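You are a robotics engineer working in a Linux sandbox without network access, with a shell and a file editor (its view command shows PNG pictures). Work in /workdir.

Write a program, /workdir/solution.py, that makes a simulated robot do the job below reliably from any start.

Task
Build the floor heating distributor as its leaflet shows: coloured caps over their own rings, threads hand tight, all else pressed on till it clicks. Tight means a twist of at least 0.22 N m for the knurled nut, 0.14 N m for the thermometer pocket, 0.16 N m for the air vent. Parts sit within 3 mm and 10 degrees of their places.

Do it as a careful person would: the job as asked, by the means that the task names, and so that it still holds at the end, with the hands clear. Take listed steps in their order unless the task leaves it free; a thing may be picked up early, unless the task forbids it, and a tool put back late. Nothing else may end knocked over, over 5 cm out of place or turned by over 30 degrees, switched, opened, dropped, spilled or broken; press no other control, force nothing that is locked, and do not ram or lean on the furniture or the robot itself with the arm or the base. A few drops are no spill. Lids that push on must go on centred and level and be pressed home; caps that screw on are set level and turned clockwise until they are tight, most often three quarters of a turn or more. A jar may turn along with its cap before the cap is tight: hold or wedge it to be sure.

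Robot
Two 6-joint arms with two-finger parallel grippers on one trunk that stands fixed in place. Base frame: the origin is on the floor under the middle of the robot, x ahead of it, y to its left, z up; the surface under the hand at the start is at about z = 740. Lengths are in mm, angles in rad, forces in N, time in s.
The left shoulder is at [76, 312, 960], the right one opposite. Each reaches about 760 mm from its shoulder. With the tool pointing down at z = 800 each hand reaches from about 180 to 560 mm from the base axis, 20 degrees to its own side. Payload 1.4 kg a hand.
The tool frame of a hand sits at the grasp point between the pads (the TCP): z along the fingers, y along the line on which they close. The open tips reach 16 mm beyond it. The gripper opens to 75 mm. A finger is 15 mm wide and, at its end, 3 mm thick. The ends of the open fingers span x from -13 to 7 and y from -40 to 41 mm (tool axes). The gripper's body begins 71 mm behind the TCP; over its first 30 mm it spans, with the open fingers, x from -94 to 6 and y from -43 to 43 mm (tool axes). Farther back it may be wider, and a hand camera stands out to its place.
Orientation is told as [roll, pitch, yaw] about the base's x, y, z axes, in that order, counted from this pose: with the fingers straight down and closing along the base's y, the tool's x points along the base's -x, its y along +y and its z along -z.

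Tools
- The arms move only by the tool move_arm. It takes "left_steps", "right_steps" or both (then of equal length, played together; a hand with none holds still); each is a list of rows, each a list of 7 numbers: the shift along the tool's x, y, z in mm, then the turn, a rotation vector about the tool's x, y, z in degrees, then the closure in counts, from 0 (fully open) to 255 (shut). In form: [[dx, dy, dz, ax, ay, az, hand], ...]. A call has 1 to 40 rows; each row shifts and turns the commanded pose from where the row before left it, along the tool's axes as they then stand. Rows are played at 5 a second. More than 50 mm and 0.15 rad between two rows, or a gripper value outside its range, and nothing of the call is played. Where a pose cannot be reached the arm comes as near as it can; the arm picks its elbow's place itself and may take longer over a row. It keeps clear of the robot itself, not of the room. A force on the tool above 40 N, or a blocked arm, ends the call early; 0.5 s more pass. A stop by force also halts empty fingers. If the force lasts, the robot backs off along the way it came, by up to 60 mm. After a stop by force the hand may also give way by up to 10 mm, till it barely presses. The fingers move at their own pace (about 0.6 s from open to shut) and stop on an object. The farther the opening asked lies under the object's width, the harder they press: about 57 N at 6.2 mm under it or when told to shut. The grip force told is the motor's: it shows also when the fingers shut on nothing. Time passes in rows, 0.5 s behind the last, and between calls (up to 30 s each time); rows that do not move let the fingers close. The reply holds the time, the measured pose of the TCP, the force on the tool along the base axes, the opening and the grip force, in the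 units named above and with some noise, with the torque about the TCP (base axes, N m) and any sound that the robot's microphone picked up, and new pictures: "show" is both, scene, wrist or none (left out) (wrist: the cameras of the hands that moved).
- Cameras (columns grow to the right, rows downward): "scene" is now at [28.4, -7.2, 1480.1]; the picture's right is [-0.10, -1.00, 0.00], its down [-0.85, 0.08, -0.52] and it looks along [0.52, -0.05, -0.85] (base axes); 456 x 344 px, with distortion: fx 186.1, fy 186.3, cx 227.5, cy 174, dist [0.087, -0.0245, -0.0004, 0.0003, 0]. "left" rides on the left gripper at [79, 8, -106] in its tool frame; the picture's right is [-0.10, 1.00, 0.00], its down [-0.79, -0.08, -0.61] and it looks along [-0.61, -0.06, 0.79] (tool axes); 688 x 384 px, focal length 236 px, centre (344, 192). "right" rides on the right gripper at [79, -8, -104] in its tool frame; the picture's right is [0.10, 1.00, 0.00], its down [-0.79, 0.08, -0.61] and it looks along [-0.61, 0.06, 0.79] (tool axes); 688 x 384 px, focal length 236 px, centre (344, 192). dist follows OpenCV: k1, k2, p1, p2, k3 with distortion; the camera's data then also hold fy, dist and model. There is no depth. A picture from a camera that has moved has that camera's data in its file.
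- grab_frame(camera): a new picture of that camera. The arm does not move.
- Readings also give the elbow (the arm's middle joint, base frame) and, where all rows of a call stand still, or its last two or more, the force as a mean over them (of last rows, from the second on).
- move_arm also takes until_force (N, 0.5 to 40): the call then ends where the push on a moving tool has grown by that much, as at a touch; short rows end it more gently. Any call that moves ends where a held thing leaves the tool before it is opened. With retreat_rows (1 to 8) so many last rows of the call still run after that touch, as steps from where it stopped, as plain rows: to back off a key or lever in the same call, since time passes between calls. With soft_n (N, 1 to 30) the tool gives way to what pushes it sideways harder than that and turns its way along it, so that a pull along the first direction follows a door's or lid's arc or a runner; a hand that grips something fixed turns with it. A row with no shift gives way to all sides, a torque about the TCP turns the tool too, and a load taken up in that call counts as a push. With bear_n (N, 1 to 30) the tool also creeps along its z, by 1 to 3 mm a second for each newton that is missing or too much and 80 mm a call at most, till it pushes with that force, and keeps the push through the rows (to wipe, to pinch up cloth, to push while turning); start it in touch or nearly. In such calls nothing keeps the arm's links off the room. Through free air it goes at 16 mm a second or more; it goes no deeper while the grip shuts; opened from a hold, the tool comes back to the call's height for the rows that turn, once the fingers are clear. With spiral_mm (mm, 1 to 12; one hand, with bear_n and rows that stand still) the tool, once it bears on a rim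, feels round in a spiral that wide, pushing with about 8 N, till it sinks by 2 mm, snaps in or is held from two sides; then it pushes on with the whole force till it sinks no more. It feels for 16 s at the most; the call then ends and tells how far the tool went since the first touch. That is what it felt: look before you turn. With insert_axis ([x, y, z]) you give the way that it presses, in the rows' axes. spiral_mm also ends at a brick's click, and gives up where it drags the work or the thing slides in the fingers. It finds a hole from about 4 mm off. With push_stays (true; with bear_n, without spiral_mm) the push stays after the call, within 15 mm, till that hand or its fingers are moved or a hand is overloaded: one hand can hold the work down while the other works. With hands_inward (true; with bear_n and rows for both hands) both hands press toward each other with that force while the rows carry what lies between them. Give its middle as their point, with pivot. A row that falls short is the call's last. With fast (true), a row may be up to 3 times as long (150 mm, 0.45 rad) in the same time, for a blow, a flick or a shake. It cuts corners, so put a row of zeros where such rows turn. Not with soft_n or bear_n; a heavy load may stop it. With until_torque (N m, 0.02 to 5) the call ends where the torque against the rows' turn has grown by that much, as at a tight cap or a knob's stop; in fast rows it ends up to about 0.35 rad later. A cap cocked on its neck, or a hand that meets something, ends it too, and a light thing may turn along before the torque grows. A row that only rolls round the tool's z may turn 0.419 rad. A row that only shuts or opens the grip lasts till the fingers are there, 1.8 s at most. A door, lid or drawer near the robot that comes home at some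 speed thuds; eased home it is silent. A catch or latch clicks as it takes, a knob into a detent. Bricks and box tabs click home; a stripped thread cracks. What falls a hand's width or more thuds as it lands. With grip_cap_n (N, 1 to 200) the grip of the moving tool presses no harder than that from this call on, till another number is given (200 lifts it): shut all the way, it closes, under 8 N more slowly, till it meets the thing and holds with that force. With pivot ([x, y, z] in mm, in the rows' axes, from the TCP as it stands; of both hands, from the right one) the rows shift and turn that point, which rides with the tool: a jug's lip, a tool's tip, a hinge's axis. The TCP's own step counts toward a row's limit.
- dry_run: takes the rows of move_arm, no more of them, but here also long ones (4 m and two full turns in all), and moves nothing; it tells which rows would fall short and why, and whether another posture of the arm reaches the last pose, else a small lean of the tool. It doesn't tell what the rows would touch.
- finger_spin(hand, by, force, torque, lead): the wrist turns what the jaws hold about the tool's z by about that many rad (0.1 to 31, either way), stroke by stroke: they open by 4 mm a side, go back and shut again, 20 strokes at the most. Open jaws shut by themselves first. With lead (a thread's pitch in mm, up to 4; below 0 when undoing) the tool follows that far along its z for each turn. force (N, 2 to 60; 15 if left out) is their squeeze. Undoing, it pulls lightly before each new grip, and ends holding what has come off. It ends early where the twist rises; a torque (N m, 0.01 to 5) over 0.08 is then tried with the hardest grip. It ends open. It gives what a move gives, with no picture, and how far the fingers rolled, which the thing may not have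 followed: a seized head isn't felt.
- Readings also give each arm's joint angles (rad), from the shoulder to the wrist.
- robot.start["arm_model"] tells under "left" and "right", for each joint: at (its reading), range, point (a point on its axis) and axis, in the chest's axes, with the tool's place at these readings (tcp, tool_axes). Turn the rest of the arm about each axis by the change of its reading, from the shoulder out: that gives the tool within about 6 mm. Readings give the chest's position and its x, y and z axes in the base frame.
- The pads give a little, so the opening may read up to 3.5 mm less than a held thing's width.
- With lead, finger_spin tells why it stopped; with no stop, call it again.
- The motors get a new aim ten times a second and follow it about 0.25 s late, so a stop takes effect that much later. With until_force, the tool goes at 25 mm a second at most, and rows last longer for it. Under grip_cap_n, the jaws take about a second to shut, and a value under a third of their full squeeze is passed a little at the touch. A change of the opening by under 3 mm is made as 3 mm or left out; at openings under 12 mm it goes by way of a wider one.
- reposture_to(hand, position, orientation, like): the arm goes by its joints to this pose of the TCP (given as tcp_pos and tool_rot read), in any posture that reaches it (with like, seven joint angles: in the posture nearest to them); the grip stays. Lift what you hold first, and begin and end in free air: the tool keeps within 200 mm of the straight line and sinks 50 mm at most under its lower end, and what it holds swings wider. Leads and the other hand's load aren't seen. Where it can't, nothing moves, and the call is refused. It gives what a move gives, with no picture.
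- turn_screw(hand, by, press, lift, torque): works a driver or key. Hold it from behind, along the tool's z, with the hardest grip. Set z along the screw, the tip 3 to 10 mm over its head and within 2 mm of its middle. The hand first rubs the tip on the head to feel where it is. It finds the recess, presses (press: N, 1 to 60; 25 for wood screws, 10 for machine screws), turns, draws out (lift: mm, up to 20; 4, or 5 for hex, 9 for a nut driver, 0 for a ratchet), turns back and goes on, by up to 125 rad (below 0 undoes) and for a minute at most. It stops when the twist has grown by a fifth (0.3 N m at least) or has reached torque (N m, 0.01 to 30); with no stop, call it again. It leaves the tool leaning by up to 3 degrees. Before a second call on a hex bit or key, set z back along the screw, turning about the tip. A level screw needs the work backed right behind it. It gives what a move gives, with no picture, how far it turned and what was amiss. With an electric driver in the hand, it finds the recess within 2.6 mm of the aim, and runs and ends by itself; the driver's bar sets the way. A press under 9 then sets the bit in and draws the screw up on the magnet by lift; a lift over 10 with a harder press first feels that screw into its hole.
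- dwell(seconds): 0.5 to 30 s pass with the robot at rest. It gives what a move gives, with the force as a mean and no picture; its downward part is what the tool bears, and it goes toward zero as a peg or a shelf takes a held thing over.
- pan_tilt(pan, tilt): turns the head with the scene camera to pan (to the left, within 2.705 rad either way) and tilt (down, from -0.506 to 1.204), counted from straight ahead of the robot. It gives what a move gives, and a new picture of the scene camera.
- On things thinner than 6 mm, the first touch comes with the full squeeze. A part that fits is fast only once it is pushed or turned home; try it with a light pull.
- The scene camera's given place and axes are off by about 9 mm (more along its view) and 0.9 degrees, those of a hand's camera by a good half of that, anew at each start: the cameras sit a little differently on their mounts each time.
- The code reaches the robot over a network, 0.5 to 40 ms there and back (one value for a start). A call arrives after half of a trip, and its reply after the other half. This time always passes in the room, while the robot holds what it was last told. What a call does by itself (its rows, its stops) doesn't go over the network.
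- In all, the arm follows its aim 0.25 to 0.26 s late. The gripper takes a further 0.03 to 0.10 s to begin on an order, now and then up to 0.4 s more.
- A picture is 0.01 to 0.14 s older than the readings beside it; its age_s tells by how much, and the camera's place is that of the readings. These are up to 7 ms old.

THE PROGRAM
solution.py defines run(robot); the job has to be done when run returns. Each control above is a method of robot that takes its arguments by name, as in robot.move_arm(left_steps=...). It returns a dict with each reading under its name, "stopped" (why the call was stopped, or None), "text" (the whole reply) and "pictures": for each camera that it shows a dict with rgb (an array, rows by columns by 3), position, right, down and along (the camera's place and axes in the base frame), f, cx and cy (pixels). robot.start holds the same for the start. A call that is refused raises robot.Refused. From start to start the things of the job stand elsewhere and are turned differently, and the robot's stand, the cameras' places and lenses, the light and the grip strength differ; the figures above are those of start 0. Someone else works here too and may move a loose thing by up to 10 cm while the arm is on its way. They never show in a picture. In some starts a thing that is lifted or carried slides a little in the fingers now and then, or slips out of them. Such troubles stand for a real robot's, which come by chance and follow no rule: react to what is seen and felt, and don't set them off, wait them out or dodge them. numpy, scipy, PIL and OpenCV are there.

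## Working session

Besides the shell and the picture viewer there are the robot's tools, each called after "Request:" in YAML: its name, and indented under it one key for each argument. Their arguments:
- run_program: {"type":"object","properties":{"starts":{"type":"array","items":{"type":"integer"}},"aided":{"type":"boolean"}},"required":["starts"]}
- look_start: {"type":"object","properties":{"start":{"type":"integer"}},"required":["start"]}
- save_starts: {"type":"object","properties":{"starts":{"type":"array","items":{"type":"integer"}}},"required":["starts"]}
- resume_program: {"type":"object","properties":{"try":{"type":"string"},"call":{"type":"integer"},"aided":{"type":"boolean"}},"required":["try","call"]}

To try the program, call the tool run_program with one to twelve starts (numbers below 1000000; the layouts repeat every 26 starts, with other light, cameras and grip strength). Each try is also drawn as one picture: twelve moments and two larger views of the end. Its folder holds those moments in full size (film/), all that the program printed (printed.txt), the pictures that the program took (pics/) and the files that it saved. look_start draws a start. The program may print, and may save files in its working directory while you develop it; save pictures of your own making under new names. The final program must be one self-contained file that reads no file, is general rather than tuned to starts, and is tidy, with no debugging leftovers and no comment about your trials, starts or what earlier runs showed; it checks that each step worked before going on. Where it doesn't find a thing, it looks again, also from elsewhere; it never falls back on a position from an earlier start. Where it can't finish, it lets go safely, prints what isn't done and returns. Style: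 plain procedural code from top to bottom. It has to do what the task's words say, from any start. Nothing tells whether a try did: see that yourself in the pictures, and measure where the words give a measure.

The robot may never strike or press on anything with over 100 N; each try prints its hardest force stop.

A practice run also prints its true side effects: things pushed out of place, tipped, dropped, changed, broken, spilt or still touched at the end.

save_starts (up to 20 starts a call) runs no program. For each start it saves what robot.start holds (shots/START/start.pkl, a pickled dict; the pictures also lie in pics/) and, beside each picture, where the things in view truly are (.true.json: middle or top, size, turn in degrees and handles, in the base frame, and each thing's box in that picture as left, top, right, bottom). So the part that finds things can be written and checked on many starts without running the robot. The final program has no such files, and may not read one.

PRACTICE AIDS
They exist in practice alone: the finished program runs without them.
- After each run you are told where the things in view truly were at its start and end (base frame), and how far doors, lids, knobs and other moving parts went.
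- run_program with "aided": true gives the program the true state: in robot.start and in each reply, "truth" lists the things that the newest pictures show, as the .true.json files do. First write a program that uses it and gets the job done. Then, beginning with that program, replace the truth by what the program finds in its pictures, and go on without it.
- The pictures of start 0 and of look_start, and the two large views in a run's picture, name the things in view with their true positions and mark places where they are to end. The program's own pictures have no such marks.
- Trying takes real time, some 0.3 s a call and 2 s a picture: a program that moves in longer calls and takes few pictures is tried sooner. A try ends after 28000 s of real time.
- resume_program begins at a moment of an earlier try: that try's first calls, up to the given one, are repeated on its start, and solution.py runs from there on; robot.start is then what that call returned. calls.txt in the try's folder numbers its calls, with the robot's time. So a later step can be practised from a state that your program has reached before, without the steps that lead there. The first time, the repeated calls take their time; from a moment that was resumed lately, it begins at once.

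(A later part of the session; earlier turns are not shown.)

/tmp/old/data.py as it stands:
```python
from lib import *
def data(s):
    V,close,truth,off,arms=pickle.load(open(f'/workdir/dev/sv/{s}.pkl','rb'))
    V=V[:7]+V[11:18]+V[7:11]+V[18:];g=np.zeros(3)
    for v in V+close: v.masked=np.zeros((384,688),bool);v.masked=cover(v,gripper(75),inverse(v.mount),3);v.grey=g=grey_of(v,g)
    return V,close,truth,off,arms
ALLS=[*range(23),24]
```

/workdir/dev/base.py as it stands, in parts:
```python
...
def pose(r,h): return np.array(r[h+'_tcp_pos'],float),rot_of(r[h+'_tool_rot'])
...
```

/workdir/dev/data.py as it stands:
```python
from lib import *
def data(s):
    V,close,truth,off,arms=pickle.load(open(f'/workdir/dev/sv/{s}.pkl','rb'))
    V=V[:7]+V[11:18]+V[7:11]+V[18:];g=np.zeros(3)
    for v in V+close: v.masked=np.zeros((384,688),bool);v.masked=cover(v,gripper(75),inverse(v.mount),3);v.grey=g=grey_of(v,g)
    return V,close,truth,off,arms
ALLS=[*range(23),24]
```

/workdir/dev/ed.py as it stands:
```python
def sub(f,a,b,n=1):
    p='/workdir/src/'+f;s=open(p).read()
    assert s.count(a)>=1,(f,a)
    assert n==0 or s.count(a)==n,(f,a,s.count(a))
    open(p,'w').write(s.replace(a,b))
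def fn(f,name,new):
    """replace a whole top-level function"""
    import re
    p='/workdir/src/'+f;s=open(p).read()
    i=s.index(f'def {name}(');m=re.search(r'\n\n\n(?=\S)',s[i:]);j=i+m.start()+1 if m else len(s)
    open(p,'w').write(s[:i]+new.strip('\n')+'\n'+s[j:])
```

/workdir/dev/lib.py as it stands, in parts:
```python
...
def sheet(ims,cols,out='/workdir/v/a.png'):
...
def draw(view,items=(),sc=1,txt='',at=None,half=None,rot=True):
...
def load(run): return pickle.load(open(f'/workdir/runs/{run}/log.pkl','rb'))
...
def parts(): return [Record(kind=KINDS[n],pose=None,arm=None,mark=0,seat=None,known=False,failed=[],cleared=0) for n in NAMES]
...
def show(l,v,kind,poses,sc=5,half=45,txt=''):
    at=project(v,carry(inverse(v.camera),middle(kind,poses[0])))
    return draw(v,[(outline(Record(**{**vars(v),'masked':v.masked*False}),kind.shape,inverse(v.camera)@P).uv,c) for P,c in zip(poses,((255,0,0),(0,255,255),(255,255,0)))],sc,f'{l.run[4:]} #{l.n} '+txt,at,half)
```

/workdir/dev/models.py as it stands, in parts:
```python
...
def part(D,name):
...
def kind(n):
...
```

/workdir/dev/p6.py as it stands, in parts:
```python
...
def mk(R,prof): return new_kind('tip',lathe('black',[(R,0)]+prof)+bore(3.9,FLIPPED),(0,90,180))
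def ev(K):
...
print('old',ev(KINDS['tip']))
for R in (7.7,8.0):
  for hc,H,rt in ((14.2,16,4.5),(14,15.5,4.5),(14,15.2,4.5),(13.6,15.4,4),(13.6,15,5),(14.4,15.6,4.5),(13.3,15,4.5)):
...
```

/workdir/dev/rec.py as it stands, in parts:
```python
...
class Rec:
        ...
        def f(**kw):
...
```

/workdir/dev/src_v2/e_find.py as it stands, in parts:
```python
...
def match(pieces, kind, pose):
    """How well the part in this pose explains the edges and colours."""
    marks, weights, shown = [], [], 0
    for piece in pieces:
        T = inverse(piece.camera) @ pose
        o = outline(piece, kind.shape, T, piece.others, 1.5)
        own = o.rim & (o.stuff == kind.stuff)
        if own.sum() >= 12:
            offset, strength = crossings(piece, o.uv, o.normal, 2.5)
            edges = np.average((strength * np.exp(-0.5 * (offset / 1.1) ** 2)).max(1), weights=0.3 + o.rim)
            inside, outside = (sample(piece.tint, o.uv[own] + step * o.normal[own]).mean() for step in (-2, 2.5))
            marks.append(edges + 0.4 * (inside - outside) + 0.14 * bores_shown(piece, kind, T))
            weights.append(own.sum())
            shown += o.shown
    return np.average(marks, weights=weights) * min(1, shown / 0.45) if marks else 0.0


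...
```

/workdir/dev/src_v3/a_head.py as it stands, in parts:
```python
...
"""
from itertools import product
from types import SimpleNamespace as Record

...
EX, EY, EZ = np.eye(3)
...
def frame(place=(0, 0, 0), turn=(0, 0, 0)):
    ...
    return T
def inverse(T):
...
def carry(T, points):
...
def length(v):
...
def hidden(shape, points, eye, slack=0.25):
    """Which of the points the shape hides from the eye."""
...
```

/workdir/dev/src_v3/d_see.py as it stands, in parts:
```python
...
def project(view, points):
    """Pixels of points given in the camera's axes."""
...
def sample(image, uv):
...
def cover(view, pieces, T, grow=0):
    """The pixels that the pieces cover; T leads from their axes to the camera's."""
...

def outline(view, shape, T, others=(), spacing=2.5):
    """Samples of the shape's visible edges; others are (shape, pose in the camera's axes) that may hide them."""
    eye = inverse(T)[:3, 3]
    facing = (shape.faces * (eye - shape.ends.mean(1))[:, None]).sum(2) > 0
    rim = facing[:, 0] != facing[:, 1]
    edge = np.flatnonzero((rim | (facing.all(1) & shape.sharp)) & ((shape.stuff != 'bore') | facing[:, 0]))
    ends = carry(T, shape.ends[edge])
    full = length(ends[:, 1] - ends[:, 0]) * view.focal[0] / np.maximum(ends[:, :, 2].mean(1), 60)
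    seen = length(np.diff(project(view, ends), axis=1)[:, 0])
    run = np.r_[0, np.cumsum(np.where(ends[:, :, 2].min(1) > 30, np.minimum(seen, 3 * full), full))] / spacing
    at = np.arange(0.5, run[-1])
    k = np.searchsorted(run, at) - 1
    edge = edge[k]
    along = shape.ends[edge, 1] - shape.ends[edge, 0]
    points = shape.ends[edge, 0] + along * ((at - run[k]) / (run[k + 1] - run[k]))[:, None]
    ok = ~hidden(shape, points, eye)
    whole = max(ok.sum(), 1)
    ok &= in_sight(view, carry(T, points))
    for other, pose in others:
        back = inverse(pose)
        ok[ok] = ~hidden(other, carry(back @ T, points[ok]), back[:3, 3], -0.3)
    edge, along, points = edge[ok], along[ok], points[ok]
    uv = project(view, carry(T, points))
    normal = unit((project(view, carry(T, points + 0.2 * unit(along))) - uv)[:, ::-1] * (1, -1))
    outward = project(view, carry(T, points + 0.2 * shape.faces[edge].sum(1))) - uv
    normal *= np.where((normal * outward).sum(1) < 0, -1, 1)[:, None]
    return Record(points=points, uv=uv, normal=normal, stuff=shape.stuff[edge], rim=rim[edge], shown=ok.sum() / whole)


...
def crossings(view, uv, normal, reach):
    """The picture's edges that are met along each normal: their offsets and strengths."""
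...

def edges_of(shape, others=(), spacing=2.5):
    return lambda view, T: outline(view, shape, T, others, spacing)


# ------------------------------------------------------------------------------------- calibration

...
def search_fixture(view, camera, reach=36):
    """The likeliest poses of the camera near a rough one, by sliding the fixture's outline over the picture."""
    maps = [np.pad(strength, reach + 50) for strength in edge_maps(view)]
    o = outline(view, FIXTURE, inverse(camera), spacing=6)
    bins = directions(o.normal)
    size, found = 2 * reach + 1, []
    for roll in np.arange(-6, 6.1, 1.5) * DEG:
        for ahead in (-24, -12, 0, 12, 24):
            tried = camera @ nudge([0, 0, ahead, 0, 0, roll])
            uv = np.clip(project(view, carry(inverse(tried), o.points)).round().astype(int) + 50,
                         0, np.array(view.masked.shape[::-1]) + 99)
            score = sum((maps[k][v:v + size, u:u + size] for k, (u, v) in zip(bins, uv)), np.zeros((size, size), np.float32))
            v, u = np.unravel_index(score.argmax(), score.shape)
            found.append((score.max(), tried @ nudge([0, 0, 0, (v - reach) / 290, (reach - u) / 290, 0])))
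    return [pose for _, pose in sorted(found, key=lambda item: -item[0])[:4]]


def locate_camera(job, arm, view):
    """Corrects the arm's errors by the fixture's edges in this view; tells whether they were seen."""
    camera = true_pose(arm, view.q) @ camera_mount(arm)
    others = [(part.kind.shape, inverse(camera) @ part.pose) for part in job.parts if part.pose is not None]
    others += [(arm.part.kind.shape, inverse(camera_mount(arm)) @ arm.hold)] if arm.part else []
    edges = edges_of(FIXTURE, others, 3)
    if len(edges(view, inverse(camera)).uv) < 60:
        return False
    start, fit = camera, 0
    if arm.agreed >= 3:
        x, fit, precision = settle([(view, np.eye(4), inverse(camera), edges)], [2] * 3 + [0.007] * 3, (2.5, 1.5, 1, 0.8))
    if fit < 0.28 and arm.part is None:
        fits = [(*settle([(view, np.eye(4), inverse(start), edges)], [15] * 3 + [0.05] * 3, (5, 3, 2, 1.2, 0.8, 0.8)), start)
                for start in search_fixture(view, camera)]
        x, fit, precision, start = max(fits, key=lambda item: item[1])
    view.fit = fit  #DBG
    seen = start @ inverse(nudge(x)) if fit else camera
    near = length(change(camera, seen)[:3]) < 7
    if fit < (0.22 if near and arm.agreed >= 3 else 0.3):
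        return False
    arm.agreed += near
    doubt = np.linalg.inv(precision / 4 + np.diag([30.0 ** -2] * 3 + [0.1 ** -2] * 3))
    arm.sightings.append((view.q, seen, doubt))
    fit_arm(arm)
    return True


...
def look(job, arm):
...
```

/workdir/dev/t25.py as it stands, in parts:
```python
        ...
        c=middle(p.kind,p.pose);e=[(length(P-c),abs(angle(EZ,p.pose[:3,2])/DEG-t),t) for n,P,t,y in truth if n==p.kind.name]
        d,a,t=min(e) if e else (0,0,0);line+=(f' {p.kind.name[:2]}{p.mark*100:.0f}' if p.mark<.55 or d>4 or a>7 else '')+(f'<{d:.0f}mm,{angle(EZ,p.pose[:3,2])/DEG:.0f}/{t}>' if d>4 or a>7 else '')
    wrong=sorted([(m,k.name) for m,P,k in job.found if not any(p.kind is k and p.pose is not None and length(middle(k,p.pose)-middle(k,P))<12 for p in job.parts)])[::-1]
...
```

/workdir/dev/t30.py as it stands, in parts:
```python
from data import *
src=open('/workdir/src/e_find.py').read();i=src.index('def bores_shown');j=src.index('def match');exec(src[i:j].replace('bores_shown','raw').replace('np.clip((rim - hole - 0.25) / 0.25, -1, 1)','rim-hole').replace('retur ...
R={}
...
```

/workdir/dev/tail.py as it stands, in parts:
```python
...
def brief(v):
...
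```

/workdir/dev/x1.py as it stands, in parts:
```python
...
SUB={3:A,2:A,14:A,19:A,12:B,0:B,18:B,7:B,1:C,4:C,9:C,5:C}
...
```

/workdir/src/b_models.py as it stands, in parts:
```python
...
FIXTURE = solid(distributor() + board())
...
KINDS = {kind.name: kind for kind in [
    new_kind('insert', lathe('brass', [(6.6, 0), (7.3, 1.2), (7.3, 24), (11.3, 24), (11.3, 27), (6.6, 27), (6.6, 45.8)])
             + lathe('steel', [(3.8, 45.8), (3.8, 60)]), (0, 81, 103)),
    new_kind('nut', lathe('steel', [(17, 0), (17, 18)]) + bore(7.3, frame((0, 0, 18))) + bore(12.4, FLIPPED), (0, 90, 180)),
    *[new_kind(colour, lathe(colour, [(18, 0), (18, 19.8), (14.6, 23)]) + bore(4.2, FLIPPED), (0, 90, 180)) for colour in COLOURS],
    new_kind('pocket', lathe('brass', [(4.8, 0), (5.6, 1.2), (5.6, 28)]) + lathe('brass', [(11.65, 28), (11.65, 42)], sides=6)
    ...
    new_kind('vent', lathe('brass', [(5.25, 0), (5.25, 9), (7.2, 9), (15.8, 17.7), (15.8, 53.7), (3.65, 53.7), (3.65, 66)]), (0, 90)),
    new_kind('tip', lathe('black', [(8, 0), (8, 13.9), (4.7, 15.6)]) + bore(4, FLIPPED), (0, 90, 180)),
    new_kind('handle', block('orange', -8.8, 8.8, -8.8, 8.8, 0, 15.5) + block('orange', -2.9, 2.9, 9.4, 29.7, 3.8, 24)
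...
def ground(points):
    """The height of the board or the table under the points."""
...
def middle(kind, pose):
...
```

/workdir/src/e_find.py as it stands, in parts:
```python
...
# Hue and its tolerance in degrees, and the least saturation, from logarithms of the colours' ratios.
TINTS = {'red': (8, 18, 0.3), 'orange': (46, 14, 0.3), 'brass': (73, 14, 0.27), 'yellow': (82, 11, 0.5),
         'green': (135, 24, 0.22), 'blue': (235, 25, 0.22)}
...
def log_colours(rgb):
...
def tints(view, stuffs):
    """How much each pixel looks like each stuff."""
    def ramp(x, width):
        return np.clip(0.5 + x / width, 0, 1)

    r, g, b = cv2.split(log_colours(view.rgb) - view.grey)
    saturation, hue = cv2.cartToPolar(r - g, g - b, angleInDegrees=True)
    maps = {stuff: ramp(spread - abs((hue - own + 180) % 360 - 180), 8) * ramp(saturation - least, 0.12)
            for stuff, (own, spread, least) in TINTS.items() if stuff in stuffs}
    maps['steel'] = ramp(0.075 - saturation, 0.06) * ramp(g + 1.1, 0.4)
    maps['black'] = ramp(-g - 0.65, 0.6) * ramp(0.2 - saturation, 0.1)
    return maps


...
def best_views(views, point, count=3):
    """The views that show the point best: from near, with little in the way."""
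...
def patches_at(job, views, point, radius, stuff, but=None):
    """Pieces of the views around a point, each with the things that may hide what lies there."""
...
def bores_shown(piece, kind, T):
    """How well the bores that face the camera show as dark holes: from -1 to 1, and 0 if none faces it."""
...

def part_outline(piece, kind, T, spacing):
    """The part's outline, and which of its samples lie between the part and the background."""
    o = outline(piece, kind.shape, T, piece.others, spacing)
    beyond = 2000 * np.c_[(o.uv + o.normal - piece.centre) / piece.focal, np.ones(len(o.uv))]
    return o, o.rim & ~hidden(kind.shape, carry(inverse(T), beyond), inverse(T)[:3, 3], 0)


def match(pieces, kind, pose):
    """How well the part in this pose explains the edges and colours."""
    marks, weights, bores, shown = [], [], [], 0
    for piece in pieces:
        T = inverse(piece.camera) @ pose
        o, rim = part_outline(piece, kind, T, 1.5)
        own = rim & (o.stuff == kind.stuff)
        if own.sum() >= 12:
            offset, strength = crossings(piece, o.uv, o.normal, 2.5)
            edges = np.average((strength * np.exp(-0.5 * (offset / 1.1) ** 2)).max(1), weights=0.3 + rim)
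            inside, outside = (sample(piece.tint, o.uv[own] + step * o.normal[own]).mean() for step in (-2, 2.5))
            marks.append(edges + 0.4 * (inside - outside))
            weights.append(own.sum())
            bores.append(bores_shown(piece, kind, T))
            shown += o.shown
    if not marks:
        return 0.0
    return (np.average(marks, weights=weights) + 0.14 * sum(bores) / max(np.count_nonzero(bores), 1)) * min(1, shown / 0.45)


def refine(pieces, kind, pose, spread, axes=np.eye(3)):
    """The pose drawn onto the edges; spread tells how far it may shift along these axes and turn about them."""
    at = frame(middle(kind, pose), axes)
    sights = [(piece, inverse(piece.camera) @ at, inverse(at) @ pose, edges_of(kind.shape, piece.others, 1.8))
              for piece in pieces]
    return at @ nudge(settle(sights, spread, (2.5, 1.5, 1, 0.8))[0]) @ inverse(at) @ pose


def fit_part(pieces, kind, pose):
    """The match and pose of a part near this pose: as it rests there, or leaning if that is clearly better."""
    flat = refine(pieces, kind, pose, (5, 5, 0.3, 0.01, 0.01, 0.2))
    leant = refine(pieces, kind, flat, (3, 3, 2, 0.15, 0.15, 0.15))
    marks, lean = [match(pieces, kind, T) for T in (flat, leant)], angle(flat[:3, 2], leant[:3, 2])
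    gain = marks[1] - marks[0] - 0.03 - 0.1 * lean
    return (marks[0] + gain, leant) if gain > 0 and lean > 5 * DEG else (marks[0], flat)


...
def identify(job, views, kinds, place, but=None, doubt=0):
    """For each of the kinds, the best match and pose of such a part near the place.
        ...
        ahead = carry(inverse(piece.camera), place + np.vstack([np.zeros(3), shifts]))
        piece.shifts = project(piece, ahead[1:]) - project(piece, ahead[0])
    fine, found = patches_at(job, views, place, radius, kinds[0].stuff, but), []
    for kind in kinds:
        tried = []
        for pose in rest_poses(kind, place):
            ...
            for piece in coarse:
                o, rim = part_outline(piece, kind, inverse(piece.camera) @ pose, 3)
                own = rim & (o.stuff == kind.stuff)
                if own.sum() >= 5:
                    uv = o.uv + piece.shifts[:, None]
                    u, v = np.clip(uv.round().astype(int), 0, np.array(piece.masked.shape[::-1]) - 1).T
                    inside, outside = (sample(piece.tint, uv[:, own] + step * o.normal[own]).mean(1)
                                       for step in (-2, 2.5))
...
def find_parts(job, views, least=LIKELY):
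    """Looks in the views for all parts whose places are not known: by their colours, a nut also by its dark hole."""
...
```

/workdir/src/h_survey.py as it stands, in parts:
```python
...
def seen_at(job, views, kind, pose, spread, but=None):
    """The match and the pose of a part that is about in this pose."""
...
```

```bash
cd /workdir/dev; awk '/done kind=dial/{f=1} f' /tmp/fake12/out.txt | cut -c1-230 | grep -v -E " feel | push " | head -70
```

```text
1585.2 #835 done kind=dial
1585.2 #835 grasp kind=tip arm=right cost=3.70 awkward=0.23 makeshift=False tool=[-199.9 -193.     8.2]t129h22 width=16.60 pose=[-190.7 -189.2    7. ]t180h85
1597.8 #838 see_again kind=tip own=1.18 mark=1.18 was=[-190.7 -189.2    7. ]t180h85 pose=[-190.4 -189.7    6.9]t180h20 sunk=-0.05 TRUE-EST=[-0.6 -0.2  0.2] t180 y0
1608.0 #844 see_again kind=tip own=-1.00 mark=1.19 was=[-190.7 -189.2    7. ]t180h85 pose=[-190.8 -189.7    7. ]t180h33 sunk=0 TRUE-EST=[-0.2 -0.2  0.1] t180 y0
1608.0 #844 grasp kind=tip arm=right cost=3.74 awkward=0.22 makeshift=False tool=[-200.2 -193.2    8.3]t129h20 width=16.60 pose=[-190.8 -189.7    7. ]t180h33
1611.8 #846 see_again kind=tip own=1.19 mark=1.19 was=[-190.8 -189.7    7. ]t180h33 pose=[-190.6 -189.8    7. ]t180h6 sunk=-0.04 TRUE-EST=[-0.4 -0.2  0.2] t180 y0
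1616.1 #850 close_on miss=[ 0.37 -0.22 -0.1   0.    0.    0.  ] force=[ 0.42 -1.37 -2.09]
1618.8 #853 see_hold kind=tip mark=0.97 loose=0.88 slid=False pose=[-191.7 -190.4   46.4]t179h-161 d=[-0.18 -0.11 -0.55] a=1.2 TRUE-EST=[ 0.  -0.  -0.2] t180 y0
1618.8 #853 deliver seat=inf place=3.19
1618.8 #853 set_down kind=tip tool=[-261.9 -201.5   10.5]t148h90 pose=[-262.  -202.    -1.1]t90h90
1626.6 #855 see_hold kind=tip mark=1.01 loose=0.59 slid=False pose=[-262.1 -202.9   28.9]t97h90 d=[ 0.19 -0.03 -0.03] a=0.9 TRUE-EST=[ 0.   0.  -0.3] t97 y0
FAKE: set down badly tip 96.85118878282971 -0.8119307046728765
1632.9 #861 see_again kind=tip own=0.92 mark=0.92 was=[-261.8 -201.4   -1.1]t90h90 pose=[-261.6 -200.6   -0.9]t90h90 sunk=0.14 TRUE-EST=[-0.1 -0.6 -0.1] t90 y0
1632.9 #861 grasp kind=tip arm=right cost=1.33 awkward=0.28 makeshift=False tool=[-261.6 -183.8    9.2]t144h-90 width=16.60 pose=[-261.6 -200.6   -1.1]t90h90
1640.9 #863 see_again kind=tip own=0.82 mark=0.92 was=[-261.6 -200.6   -1.1]t90h90 pose=[-261.6 -201.1    3.8]t99h90 sunk=0 TRUE-EST=[-0.1 -0.  -3.6] t90 y0
tip: the part cannot be taken.
1640.9 #863 trouble text=the part cannot be taken
1643.5 #865 grasp kind=tip arm=left cost=2.50 awkward=0.26 makeshift=False tool=[-261.3 -180.8    8.9]t129h-92 width=16.60 pose=[-261.6 -201.1    3.8]t99h90
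1657.0 #868 see_again kind=tip own=0.79 mark=1.06 was=[-261.6 -201.1    3.8]t99h90 pose=[-261.6 -201.4   -1.1]t90h90 sunk=0 TRUE-EST=[-0.1  0.2 -0. ] t90 y0
1657.0 #868 grasp kind=tip arm=right cost=1.62 awkward=0.27 makeshift=False tool=[-261.6 -184.7    9.3]t144h-90 width=16.60 pose=[-261.6 -201.4   -1.1]t90h90
1670.1 #871 see_again kind=tip own=0.81 mark=0.93 was=[-261.6 -201.4   -1.1]t90h90 pose=[-261.6 -201.1    3.2]t99h91 sunk=0 TRUE-EST=[-0.  -0.1 -3.1] t90 y0
1674.3 #875 close_on miss=[ 0.02  0.34 -0.11 -0.01  0.   -0.01] force=[-0.43 -1.41 -1.65]
1677.0 #878 see_hold kind=tip mark=0.85 loose=0.45 slid=False pose=[-260.  -198.4   41.2]t99h91 d=[-0.04  0.12 -0.34] a=0.7 TRUE-EST=[ 0.1 -0.4 -3.3] t89 y0
1677.0 #878 deliver seat=0.87 place=2.03
1677.0 #878 put_in kind=tip arm=right tool=[ -10.1 -158.8  116.3]t119h20
1684.8 #880 see_hold kind=tip mark=0.68 loose=0.56 slid=False pose=[   0.8 -154.9  124.2]t1h-176 d=[ 0.17 -0.06  0.33] a=0.9 TRUE-EST=[2.9 1.  0.6] t9 y0
1684.8 #880 axis_of kind=vent mark=0.98 pose=[  -0.1 -155.1   45.5]t0h-158 TRUE-EST=[ 0.3  0.1 -0.2] t0 y0
1687.8 #883 aimed along=-1.29 across=0 mouth=[  -0.42 -155.18  111.3 ] foot=[  -1.94 -155.82  113.44]
1691.5 #887 see_hold kind=tip mark=0.66 loose=0.57 slid=False pose=[  -0.4 -155.3  121.7]t0h78 d=[-0.04  0.01 -0.06] a=0.2 TRUE-EST=[2.9 1.  0.5] t9 y0
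1691.5 #887 axis_of kind=vent mark=0.97 pose=[  -0.1 -155.    45.4]t0h-157 TRUE-EST=[ 0.2  0.1 -0.1] t0 y0
1694.5 #890 aimed along=-1.26 across=0 mouth=[  -0.25 -155.1   111.3 ] foot=[  -1.34 -155.63  113.96]
1698.2 #894 see_hold kind=tip mark=0.67 loose=0.55 slid=False pose=[  -0.1 -155.2  121.6]t0h136 d=[0.02 0.01 0.02] a=0.1 TRUE-EST=[2.9 1.  0.5] t9 y0
1698.2 #894 axis_of kind=vent mark=0.99 pose=[  -0.1 -155.    45.4]t0h-158 TRUE-EST=[ 0.2  0.1 -0.1] t0 y0
1701.3 #897 aimed along=0.33 across=0 mouth=[  -0.38 -155.14  111.3 ] foot=[   0.5  -155.03  114.55]
1705.0 #901 see_hold kind=tip mark=0.66 loose=0.56 slid=False pose=[  -0.3 -155.2  121.6]t0h120 d=[-0.01 -0.01 -0.01] a=0.1 TRUE-EST=[2.9 1.  0.5] t9 y0
1705.0 #901 axis_of kind=vent mark=0.98 pose=[  -0.  -155.    45.4]t0h-150 TRUE-EST=[ 0.1  0.  -0.1] t0 y0
1708.0 #904 aimed along=-2.96 across=0 mouth=[  -0.27 -155.1   111.3 ] foot=[  -2.96 -156.08  114.4 ]
1711.7 #908 see_hold kind=tip mark=0.66 loose=0.54 slid=False pose=[  -0.3 -155.2  121.7]t0h70 d=[-0.05  0.02 -0.09] a=0.3 TRUE-EST=[3.  1.  0.4] t9 y0
1711.7 #908 axis_of kind=vent mark=0.99 pose=[  -0.1 -155.1   45.4]t0h-162 TRUE-EST=[ 0.3  0.1 -0.1] t0 y0
1714.7 #911 aimed along=-1.26 across=1.20 mouth=[  -0.42 -155.16  111.3 ] foot=[  -1.98 -154.41  114.1 ]
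1718.4 #915 see_hold kind=tip mark=0.66 loose=0.56 slid=False pose=[  -0.5 -154.8  121.5]t0h175 d=[ 0.05 -0.02  0.08] a=0.3 TRUE-EST=[2.9 1.  0.5] t9 y0
1718.4 #915 axis_of kind=vent mark=0.99 pose=[  -0.  -155.    45.4]t0h-161 TRUE-EST=[ 0.2  0.1 -0.1] t0 y0
1721.4 #918 aimed along=-1.27 across=-1.20 mouth=[  -0.32 -155.12  111.3 ] foot=[  -1.32 -156.58  113.72]
1725.1 #922 see_hold kind=tip mark=0.68 loose=0.56 slid=False pose=[   0.1 -155.7  121.5]t0h-169 d=[ 0.06 -0.03  0.12] a=0.4 TRUE-EST=[2.8 1.  0.6] t9 y0
1725.1 #922 axis_of kind=vent mark=0.99 pose=[   0.1 -154.9   45.4]t0h-152 TRUE-EST=[ 0.1 -0.  -0.1] t0 y0
1728.1 #925 aimed along=1.94 across=0 mouth=[  -0.22 -155.07  111.3 ] foot=[   1.95 -154.32  114.3 ]
1731.8 #929 see_hold kind=tip mark=0.67 loose=0.55 slid=False pose=[  -0.3 -154.9  121.7]t0h39 d=[-0.05  0.03 -0.1 ] a=0.4 TRUE-EST=[2.9 1.  0.5] t8 y0
1731.8 #929 axis_of kind=vent mark=1.00 pose=[  -0.1 -155.    45.4]t0h-160 TRUE-EST=[ 0.3  0.1 -0.1] t0 y0
1734.8 #932 aimed along=-4.65 across=0 mouth=[  -0.4  -155.14  111.3 ] foot=[  -4.62 -156.64  114.45]
1738.7 #936 see_hold kind=tip mark=0.67 loose=0.55 slid=False pose=[  -0.4 -155.3  121.6]t0h55 d=[-0.04  0.02 -0.07] a=0.2 TRUE-EST=[2.9 1.  0.4] t9 y0
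1738.7 #936 axis_of kind=vent mark=0.99 pose=[   0.  -155.    45.4]t0h-146 TRUE-EST=[ 0.1  0.1 -0.1] t0 y0
1741.7 #939 aimed along=0.34 across=1.20 mouth=[  -0.21 -155.14  111.3 ] foot=[  -0.19 -153.92  113.99]
1745.5 #943 see_hold kind=tip mark=0.67 loose=0.57 slid=False pose=[  -0.3 -154.4  121.6]t0h166 d=[ 0.04 -0.03  0.08] a=0.3 TRUE-EST=[2.9 1.  0.5] t9 y0
1745.5 #943 axis_of kind=vent mark=0.98 pose=[  -0.1 -155.1   45.5]t0h-162 TRUE-EST=[ 0.2  0.1 -0.2] t0 y0
1748.5 #946 aimed along=0.33 across=-1.20 mouth=[  -0.4  -155.19  111.3 ] foot=[   0.08 -156.21  113.56]
tip: the part does not go in.
1752.2 #949 trouble text=the part does not go in
1753.7 #950 deliver seat=inf place=2.07
1753.7 #950 set_down kind=tip tool=[ -94.5 -348.    17.6]t126h-0 pose=[ -84.  -348.     0.1]t0h6
1757.2 #952 see_hold kind=tip mark=0.73 loose=0.65 slid=False pose=[ -84.6 -346.1   28.7]t6h-1 d=[-0.04  0.06 -0.1 ] a=0.3 TRUE-EST=[ 3.1 -0.1  0.1] t3 y0
1763.4 #958 see_again kind=tip own=0.98 mark=0.98 was=[ -84.  -347.7    0.1]t0h6 pose=[ -81.7 -347.8    0.3]t0h52 sunk=0.28 TRUE-EST=[ 1.   0.1 -0.3] t0 y0
1773.8 #964 see_again kind=tip own=-1.00 mark=0.99 was=[ -84.  -347.7    0.1]t0h6 pose=[ -80.2 -347.4   -0.1]t0h145 sunk=0 TRUE-EST=[-0.6 -0.4  0.1] t0 y0
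1773.8 #964 grasp kind=tip arm=right cost=0.76 awkward=0.05 makeshift=False tool=[ -88.1 -347.2   19.5]t144h-1 width=16.60 pose=[ -80.2 -347.4   -0.1]t0h145
1777.0 #966 see_again kind=tip own=1.02 mark=1.02 was=[ -80.2 -347.4   -0.1]t0h145 pose=[ -80.5 -347.7   -0.1]t0h-118 sunk=-0.06 TRUE-EST=[-0.3 -0.   0.2] t0 y0
1781.2 #970 close_on miss=[-0.14 -0.08 -0.05  0.    0.   -0.  ] force=[-1.17 -1.36  0.67]
1784.0 #973 see_hold kind=tip mark=0.91 loose=0.93 slid=False pose=[ -81.1 -347.6   37.4]t0h30 d=[-0.3   0.12  0.08] a=0.3 TRUE-EST=[-0.6 -0.2  0.2] t0 y0
1784.0 #973 deliver seat=0.56 place=inf
1784.0 #973 put_in kind=tip arm=right tool=[  -7.6 -157.9  120.6]t144h20
1788.4 #975 see_hold kind=tip mark=0.89 loose=0.86 slid=False pose=[  -0.8 -156.1  124.5]t0h-176 d=[-0.01  0.01  0.06] a=0.2 TRUE-EST=[-0.5 -0.3  0.3] t0 y0
1788.4 #975 axis_of kind=vent mark=1.04 pose=[  -0.1 -155.1   45.3]t0h4 TRUE-EST=[ 0.   0.1 -0. ] t0 y0
```

```bash
cd /workdir/dev; cat > /tmp/x2.py <<'EOF'
LIMIT=700;SUB={12:[13,15]}
exec(open('/workdir/dev/sub.py').read())
sa0=see_again;N=[0]
def see_again(job,arm,part):
    if part.kind.name=='tip' and abs(part.pose[2,2])<.3:
        v=look(job,arm);N[0]+=1;pickle.dump((v,part.pose,job.parts.index(part),job.parts),open(f'/tmp/sa{N[0]}.pkl','wb'))
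    return sa0(job,arm,part)
EOF
sed -i 's/job.parts.index(part)/[p is part for p in job.parts].index(True)/' /tmp/x2.py
OMP_NUM_THREADS=1 python3 fake.py 12 0 0 /tmp/x2.py; grep see_again /tmp/fake12/out.txt | cut -c1-200; ls /tmp/sa*
```

```text
  75.2 #50 see_again kind=vent own=0.99 mark=0.99 was=[-118.8 -273.8   15.3]t89h-95 pose=[-118.8 -274.    15.3]t89h-95 sunk=-0.09 TRUE-EST=[ 0.  -0.3  0.3] t89 y0
 226.8 #112 see_again kind=tip own=1.19 mark=1.19 was=[-190.7 -189.2    7. ]t180h85 pose=[-190.5 -189.7    6.9]t180h32 sunk=-0.03 TRUE-EST=[-0.5 -0.3  0.2] t180 y0
 237.0 #118 see_again kind=tip own=-1.00 mark=1.19 was=[-190.7 -189.2    7. ]t180h85 pose=[-190.8 -189.7    7. ]t180h-53 sunk=0 TRUE-EST=[-0.2 -0.2  0.1] t180 y0
 240.8 #120 see_again kind=tip own=1.20 mark=1.20 was=[-190.8 -189.7    7. ]t180h-53 pose=[-190.7 -189.9    7. ]t180h-4 sunk=0.01 TRUE-EST=[-0.3 -0.1  0.1] t180 y0
 261.8 #136 see_again kind=tip own=0.90 mark=0.90 was=[-307.5 -175.1   -1.1]t90h90 pose=[-307.5 -174.4   -0.9]t90h90 sunk=0.16 TRUE-EST=[-0.1 -0.6 -0.1] t90 y0
 270.0 #139 see_again kind=tip own=0.79 mark=0.90 was=[-307.5 -174.4   -1.1]t90h90 pose=[-307.5 -174.9    3.6]t99h89 sunk=0 TRUE-EST=[-0.2 -0.1 -3.4] t90 y0
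 365.1 #226 see_again kind=tip own=1.05 mark=1.05 was=[-256.  -234.5   -9. ]t0h-149 pose=[-254.3 -232.7   -8.7]t0h55 sunk=0.30 TRUE-EST=[ 0.5  0.4 -0.3] t0 y0
 375.5 #232 see_again kind=tip own=-1.00 mark=1.05 was=[-256.  -234.5   -9. ]t0h-149 pose=[-253.7 -232.2   -9. ]t0h-94 sunk=0 TRUE-EST=[-0.1 -0.1  0. ] t0 y0
 379.5 #234 see_again kind=tip own=1.07 mark=1.07 was=[-253.7 -232.2   -9. ]t0h-94 pose=[-253.7 -232.    -9. ]t0h-65 sunk=-0.02 TRUE-EST=[-0.1 -0.2  0.1] t0 y0
/tmp/sa1.pkl
/tmp/sa2.pkl
```

```bash
cd /workdir/dev; cat > q.py <<'EOF'
from lib import *
v,P,k,ps=pickle.load(open('/tmp/sa2.pkl','rb'));job=Record(parts=ps);K=KINDS['tip'];part=ps[k]
m,Q=seen_at(job,[v],K,P,(2,2,.6,.01,.01,.15),part);f=identify(job,[v],[K],middle(K,P),part);print(m,brief(Q),f[0][0],brief(f[0][1]),brief(v.camera))
pc=patches_at(job,[v],middle(K,P),30,'black',part)[0]
for T in (Q,f[0][1]):
    TT=inverse(pc.camera)@T;o,rim=part_outline(pc,K,TT,1.5);off,st=crossings(pc,o.uv,o.normal,2.5);e=(st*np.exp(-.5*(off/1.1)**2)).max(1)
    print(bores_shown(pc,K,TT),e[rim].mean(),e[~rim].mean(),rim.mean(),[sample(pc.tint,o.uv[rim]+s*o.normal[rim]).mean() for s in (-2,2.5)])
at=project(v,carry(inverse(v.camera),middle(K,P)))
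sheet([draw(v,[(outline(v,K.shape,inverse(v.camera)@T).uv,(255,0,0))],10,at=at,half=25) for T in (Q,f[0][1])],2)
EOF
python3 q.py
```

```text
0.7876219359201186 [-307.6 -174.    -0.8]t90h90 0.9019391526715729 [-307.5 -174.8    3.6]t99h89 [-301.8 -156.   184.8]t176h152
0 0.4594467222905979 0.30227967984501736 0.6129032258064516 [np.float32(0.86723566), np.float32(-0.0031847998)]
0 0.5734785204018761 0.42987614091561854 0.6181818181818182 [np.float32(0.98685926), np.float32(-1.5740814e-05)]
```

View /workdir/v/a.png

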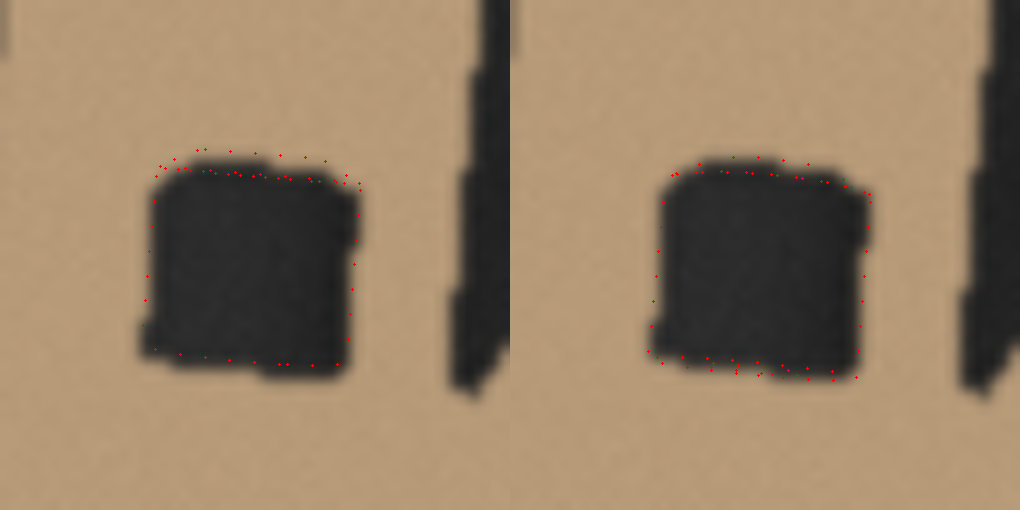

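```bash
cd /workdir/dev; python3 - <<'EOF'
from ed import *
fn('e_find.py','part_outline','''
def part_outline(piece, kind, T, spacing):
    """The part's outline, whose rim is what lies against the background; black stuff shows no other edges."""
    o = outline(piece, kind.shape, T, piece.others, spacing)
    beyond = 2000 * np.c_[(o.uv + o.normal - piece.centre) / piece.focal, np.ones(len(o.uv))]
    rim = o.rim & ~hidden(kind.shape, carry(inverse(T), beyond), inverse(T)[:3, 3], 0)
    k = rim | (o.stuff != 'black')
    return Record(points=o.points[k], uv=o.uv[k], normal=o.normal[k], rim=rim[k], own=(rim & (o.stuff == kind.stuff))[k], shown=o.shown)
''')
sub('e_find.py','''        o, rim = part_outline(piece, kind, T, 1.5)
        own = rim & (o.stuff == kind.stuff)
        if own.sum() >= 12:''','''        o = part_outline(piece, kind, T, 1.5)
        if o.own.sum() >= 12:''')
sub('e_find.py','weights=0.3 + rim)','weights=0.3 + o.rim)')
sub('e_find.py','o.uv[own] + step * o.normal[own]','o.uv[o.own] + step * o.normal[o.own]')
sub('e_find.py','weights.append(own.sum())','weights.append(o.own.sum())')
sub('e_find.py','''                o, rim = part_outline(piece, kind, inverse(piece.camera) @ pose, 3)
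                own = rim & (o.stuff == kind.stuff)
                if own.sum() >= 5:''','''                o = part_outline(piece, kind, inverse(piece.camera) @ pose, 3)
                if o.own.sum() >= 5:''')
sub('e_find.py','uv[:, own] + step * o.normal[own]','uv[:, o.own] + step * o.normal[o.own]')
sub('e_find.py','''inverse(at) @ pose, edges_of(kind.shape, piece.others, 1.8))''','''inverse(at) @ pose, lambda view, T: part_outline(view, kind, T, 1.8))''')
sub('e_find.py','''    gain = marks[1] - marks[0] - 0.03 - 0.1 * lean
''','''    gaps = [(corners[:, 2] - ground(corners)).min() for corners in (carry(T, kind.corners) for T in (flat, leant))]
    gain = marks[1] - marks[0] - 0.03 - 0.1 * lean - 0.04 * max(gaps[1] - max(gaps[0], 0) - 1.5, 0)
''')
sub('d_see.py','''def edges_of(shape, others=(), spacing=2.5):
    return lambda view, T: outline(view, shape, T, others, spacing)


''','')
sub('d_see.py','''    edges = edges_of(FIXTURE, others, 3)
''','''    edges = partial(outline, shape=FIXTURE, others=others, spacing=3)
''')
sub('d_see.py','def outline(view, shape, T, others=(), spacing=2.5):','def outline(view, T, shape, others, spacing):')
sub('d_see.py','o = outline(view, FIXTURE, inverse(camera), spacing=6)','o = outline(view, inverse(camera), FIXTURE, (), 6)')
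sub('e_find.py','outline(piece, kind.shape, T, piece.others, spacing)','outline(piece, T, kind.shape, piece.others, spacing)')
sub('e_find.py','def part_outline(piece, kind, T, spacing):','def part_outline(piece, T, kind, spacing):')
sub('e_find.py','part_outline(piece, kind, T, 1.5)','part_outline(piece, T, kind, 1.5)')
sub('e_find.py','part_outline(piece, kind, inverse(piece.camera) @ pose, 3)','part_outline(piece, inverse(piece.camera) @ pose, kind, 3)')
sub('e_find.py','''    sights = [(piece, inverse(piece.camera) @ at, inverse(at) @ pose, lambda view, T: part_outline(view, kind, T, 1.8))
              for piece in pieces]
''','''    edges = partial(part_outline, kind=kind, spacing=1.8)
    sights = [(piece, inverse(piece.camera) @ at, inverse(at) @ pose, edges) for piece in pieces]
''')
sub('a_head.py','from itertools import product\n','from functools import partial\nfrom itertools import product\n')
s=open('lib.py').read()
s=s.replace("outline(Record(**{**vars(v),'masked':v.masked*False}),kind.shape,inverse(v.camera)@P).uv","outline(Record(**{**vars(v),'masked':v.masked*False}),inverse(v.camera)@P,kind.shape,(),2.5).uv")
open('lib.py','w').write(s)
s=open('p6.py').read();s=s[:s.index('for R in')]+"for R,hc,H,rt in ((7.8,13.9,15.6,4.7),(8.2,13.9,15.6,4.7),(8,14.2,16,4.7),(8,13.6,15.2,4.7)): print(R,hc,H,rt,ev(mk(R,[(R,hc),(rt,H)])))\n";open('p6.py','w').write(s)
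EOF
export OMP_NUM_THREADS=1; (python3 t25.py 0 1 2 3 4 5 6 7 8 9 10 11 > o1 2>&1 &) ; python3 p6.py; python3 t25.py 12 13 14 15 16 17 18 19 20 21 22 24 > o2 2>&1; sleep 3; cat o1 o2
```

```text
old mean 0.897 min 0.73 gap [-0.03 -0.01  0.    0.    0.02  0.02  0.03  0.03] mean 0.07 quarter 0.97
7.8 13.9 15.6 4.7 mean 0.899 min 0.73 gap [-0.04 -0.02 -0.    0.02  0.02  0.02  0.03  0.03] mean 0.07 quarter 0.94
8.2 13.9 15.6 4.7 mean 0.889 min 0.70 gap [-0.03 -0.01  0.    0.01  0.02  0.02  0.02  0.03] mean 0.08 quarter 0.95
8 14.2 16 4.7 mean 0.894 min 0.70 gap [-0.02 -0.02 -0.01 -0.    0.    0.    0.02  0.03] mean 0.07 quarter 0.95
8 13.6 15.2 4.7 mean 0.906 min 0.72 gap [-0.02 -0.    0.01  0.03  0.04  0.04  0.05  0.07] mean 0.09 quarter 0.96
0 21s n64  | ha48 po43
1 23s n74  | ha49 in41
2 18s n56  | po47 po45
3 23s n73  nu54<8mm,150/19> po72<5mm,75/75> | nu42 di40
4 22s n75  | ve42 ha41
5 20s n68  | in44 po41
6 17s n63  di55 | po37 po35
7 15s n56  | in43 po42
8 16s n61  | po37 in35
9 17s n64  | in42 po42
10 25s n86  po52 | ha57 di40
11 15s n52  | ve43 in34
12 24s n72  [nut MISSING] | ve58 di50
13 21s n67  po55<5mm,91/90> | ha46 ha45
14 18s n57  | po42 in40
15 21s n65  | po41 po40
16 18s n64  nu53 di49 | po39 in39
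17 17s n58  | ha50 di44
18 21s n70  di51 | in51 po41
19 25s n94  in52 ha54 | ha51 ha44
20 21s n79  | ha46 di44
21 17s n65  po65<4mm,88/90> | in48 po45
22 19s n65  in53 [insert MISSING] | in40 in39
24 19s n67  | ha62 in39
```

```bash
cd /workdir/dev; python3 - <<'EOF'
from ed import *
sub('b_models.py','[(8, 0), (8, 13.9), (4.7, 15.6)]','[(8, 0), (8, 13.6), (4.7, 15.3)]')
EOF
cat > q.py <<'EOF'
from data import *
ims=[]
for s in (24,10,19,12):
    V,close,truth,off,arms=data(s)
    job=Record(parts=parts(),found=[],empty_spots=[]);find_parts(job,V)
    wrong=sorted([(m,P,k) for m,P,k in job.found if not any(p.kind is k and p.pose is not None and length(middle(k,p.pose)-middle(k,P))<12 for p in job.parts)],key=lambda x:-x[0])
    m,P,k=wrong[0];place=middle(k,P);print(s,k.name,m,brief(P),[(p.kind.name,round(p.mark,2)) for p in job.parts if p.pose is not None and (p.kind is k or length(middle(p.kind,p.pose)-place)<40)])
    for v in best_views(V,place): ims.append(draw(v,[(outline(v,inverse(v.camera)@P,k.shape,(),2.5).uv,(255,0,0))],3,txt=f'{s} {k.name}',at=project(v,carry(inverse(v.camera),place)),half=45))
sheet(ims,6)
EOF
python3 q.py
```

```text
24 handle 0.6186422774725875 [-438.6 -535.3   -0.2]t90h-1 [('handle', np.float64(0.64))]
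10 handle 0.5706012868667613 [-144.3  390.1   -0.6]t15h-156 [('handle', np.float64(0.65))]
19 handle 0.5068597536137893 [-169.3 -588.2   -0.7]t127h-110 [('handle', np.float64(0.54))]
12 vent 0.577695926432477 [ 12.2 294.1  10. ]t87h171 [('yellow', np.float64(0.95)), ('vent', np.float64(0.76))]
```

View /workdir/v/a.png

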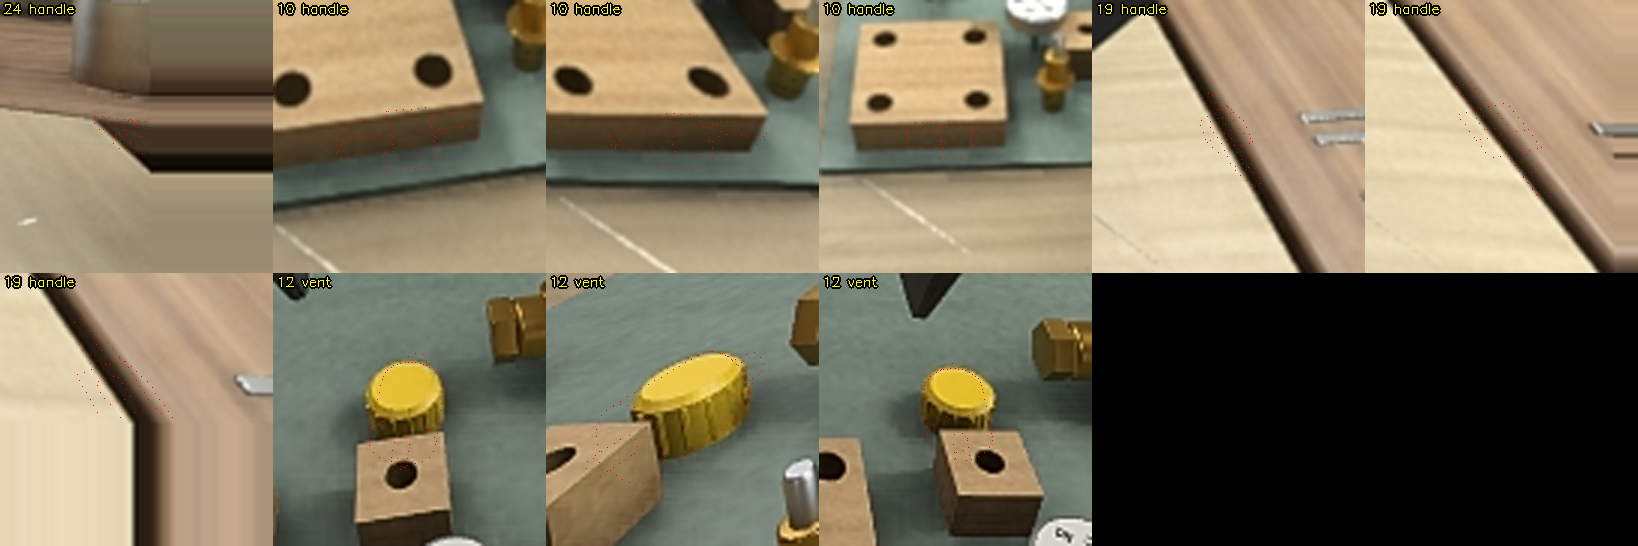

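```bash
cd /workdir/dev; cat > q.py <<'EOF'
from data import *
K=KINDS['handle']
def stats(V,P):
    out=[]
    for v in best_views(V,middle(K,P)):
        m=cover(v,K.shape.pieces,inverse(v.camera)@P)&~v.masked;m=cv2.erode(m.astype(np.uint8),np.ones((3,3)))>0
        if m.sum()<5: continue
        c=(log_colours(v.rgb)-v.grey)[m];r,g,b=c.T;sat=np.hypot(r-g,g-b);hue=np.degrees(np.arctan2(g-b,r-g));out.append(np.c_[r,sat,hue])
    o=np.vstack(out);return np.percentile(o,[10,50,90],axis=0).T.round(2).tolist()
for s in ALLS:
    V,close,truth,off,arms=data(s);P=dict(pickle.load(open(f'sv/found{s}.pkl','rb')))['handle'];print(s,stats(V,P))
    if s in(24,10,19):
        P={24:frame((-438.6,-535.3,0),np.pi/2*EY),10:frame((-144.3,390.1,0)),19:frame((-169.3,-588.2,-5))}[s];print('   false',stats(V,P))
EOF
python3 q.py
```

```text
0 [[-0.26, 0.35, 0.39], [0.51, 0.68, 0.92], [49.16, 55.55, 59.36]]
1 [[-0.2, 0.26, 0.39], [0.41, 0.64, 0.87], [44.61, 51.09, 59.41]]
2 [[-0.23, 0.48, 0.55], [0.39, 0.71, 0.96], [32.14, 49.98, 57.27]]
3 [[-0.34, 0.28, 0.4], [0.57, 0.92, 1.07], [49.6, 56.28, 59.61]]
4 [[-0.08, 0.46, 0.51], [0.36, 0.84, 0.95], [30.81, 52.83, 57.05]]
5 [[-0.36, 0.53, 0.57], [0.56, 0.76, 0.98], [48.74, 56.46, 60.49]]
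6 [[-0.09, 0.37, 0.41], [0.42, 0.76, 0.9], [41.87, 58.41, 63.16]]
7 [[-0.25, 0.42, 0.49], [0.7, 0.8, 0.99], [48.22, 52.53, 56.2]]
8 [[-0.03, 0.34, 0.37], [0.45, 0.6, 0.87], [50.15, 56.51, 60.44]]
9 [[-0.2, 0.33, 0.44], [0.4, 0.63, 1.03], [46.77, 53.79, 63.08]]
10 [[0.01, 0.42, 0.48], [0.61, 0.77, 0.93], [46.46, 51.2, 57.47]]Traceback (most recent call last):
  File "/workdir/dev/q.py", line 13, in <module>
    P={24:frame((-438.6,-535.3,0),np.pi/2*EY),10:frame((-144.3,390.1,0)),19:frame((-169.3,-588.2,-5))}[s];print('   false',stats(V,P))
                                                                                                                           ~~~~~^^^^^
  File "/workdir/dev/q.py", line 9, in stats
    o=np.vstack(out);return np.percentile(o,[10,50,90],axis=0).T.round(2).tolist()
    return _nx.concatenate(arrs, 0, dtype=dtype, casting=casting)
           ~~~~~~~~~~~~~~~^^^^^^^^^^^^^^^^^^^^^^^^^^^^^^^^^^^^^^^
ValueError: need at least one array to concatenate
```

```bash
cd /workdir/dev; sed -i 's/for v in best_views(V,middle(K,P)):/for v in best_views(V,middle(K,P)-(12,0,0)):/; s/for s in ALLS:/for s in (10,19,24,12,13,14,15,16,17,18,20,21,22):/; s/    o=np.vstack(out);/    if not out: return\n    o=np.vstack(out);/' q.py; python3 q.py
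```

```text
10 [[0.08, 0.42, 0.46], [0.63, 0.83, 0.93], [47.85, 53.86, 58.1]]
   false [[-0.88, -0.68, 0.18], [0.24, 0.41, 0.46], [52.89, 56.94, 62.31]]
19 [[-0.19, 0.3, 0.35], [0.12, 0.48, 0.78], [49.11, 58.68, 72.45]]
   false [[-0.79, 0.1, 0.29], [0.15, 0.22, 0.34], [32.61, 38.58, 52.52]]
24 [[-0.06, 0.28, 0.38], [0.39, 0.54, 0.78], [50.89, 56.9, 69.97]]
   false None
12 [[-0.38, -0.03, -0.0], [0.42, 0.62, 0.87], [49.09, 90.28, 93.5]]
13 [[-0.07, 0.46, 0.56], [0.43, 0.71, 0.91], [39.74, 49.62, 55.41]]
14 [[-0.08, 0.49, 0.55], [0.62, 0.73, 0.98], [47.11, 50.81, 58.36]]
15 [[-0.09, 0.27, 0.31], [0.14, 0.54, 0.8], [49.91, 60.38, 66.61]]
16 [[-0.08, 0.38, 0.45], [0.37, 0.67, 0.92], [41.22, 49.53, 57.26]]
17 [[-0.29, 0.26, 0.34], [0.27, 0.59, 0.95], [43.62, 57.01, 68.45]]
18 [[-0.01, 0.43, 0.43], [0.43, 0.72, 0.91], [44.53, 58.69, 64.08]]
20 [[-0.11, 0.39, 0.44], [0.28, 0.64, 0.9], [43.92, 53.73, 58.19]]
21 [[-0.32, 0.28, 0.53], [0.36, 0.63, 0.95], [35.03, 44.7, 54.74]]
22 [[-0.31, 0.44, 0.51], [0.55, 0.74, 1.02], [41.98, 49.53, 55.25]]
```

```bash
cd /workdir/dev; python3 - <<'EOF'
from ed import *
sub('e_find.py',"'orange': (46, 14, 0.3)","'orange': (50, 14, 0.36)")
sub('e_find.py',"""    maps['steel'] =""","""    maps['orange'] = maps.get('orange', 0) * ramp(r + 0.45, 0.3)
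    maps['steel'] =""")
EOF
export OMP_NUM_THREADS=1; sed -i "s/if p.mark<.55 or d>4/if p.mark<.55 or p.kind.name=='handle' or d>4/" t25.py; (python3 t25.py 0 1 2 3 4 5 6 7 8 9 10 11 > o1 2>&1 &) ; python3 t25.py 12 13 14 15 16 17 18 19 20 21 22 24 > o2 2>&1; sleep 3; cat o1 o2
```

```text
0 16s n55  ha77 | po43 in40
1 16s n59  ha67 | in41 di38
2 15s n57  ha83 | po47 po45
3 22s n73  nu54<8mm,150/19> po72<5mm,75/75> ha88 | nu42 di40
4 18s n64  ha69 | ve42 di39
5 21s n67  ha77 | in44 po41
6 20s n64  di55 ha92 | po37 po35
7 18s n56  ha80 | in43 po42
8 20s n61  ha76 | po37 in35
9 20s n63  ha77 | in42 po42
10 23s n75  po52 ha65 | di40 in37
11 15s n54  [handle MISSING] | ve43 in34
12 20s n64  [nut MISSING] ha49 | ve58 di50
13 15s n55  po55<5mm,91/90> ha63 | in42 po37
14 16s n57  ha77 | po42 in40
15 18s n57  ha43<3mm,70/90> | po41 po40
16 20s n62  nu53 di49 ha77 | po39 in39
17 16s n49  ha70 | di44 in40
18 20s n59  di51 ha67 | in51 po41
19 25s n81  in52 ha64 | in42 in36
20 21s n69  ha64 | di44 po36
21 19s n63  po65<4mm,88/90> ha70 | in48 po45
22 20s n66  in53 [insert MISSING] ha75 | in40 in39
24 16s n54  ha68 | in39 di32
```

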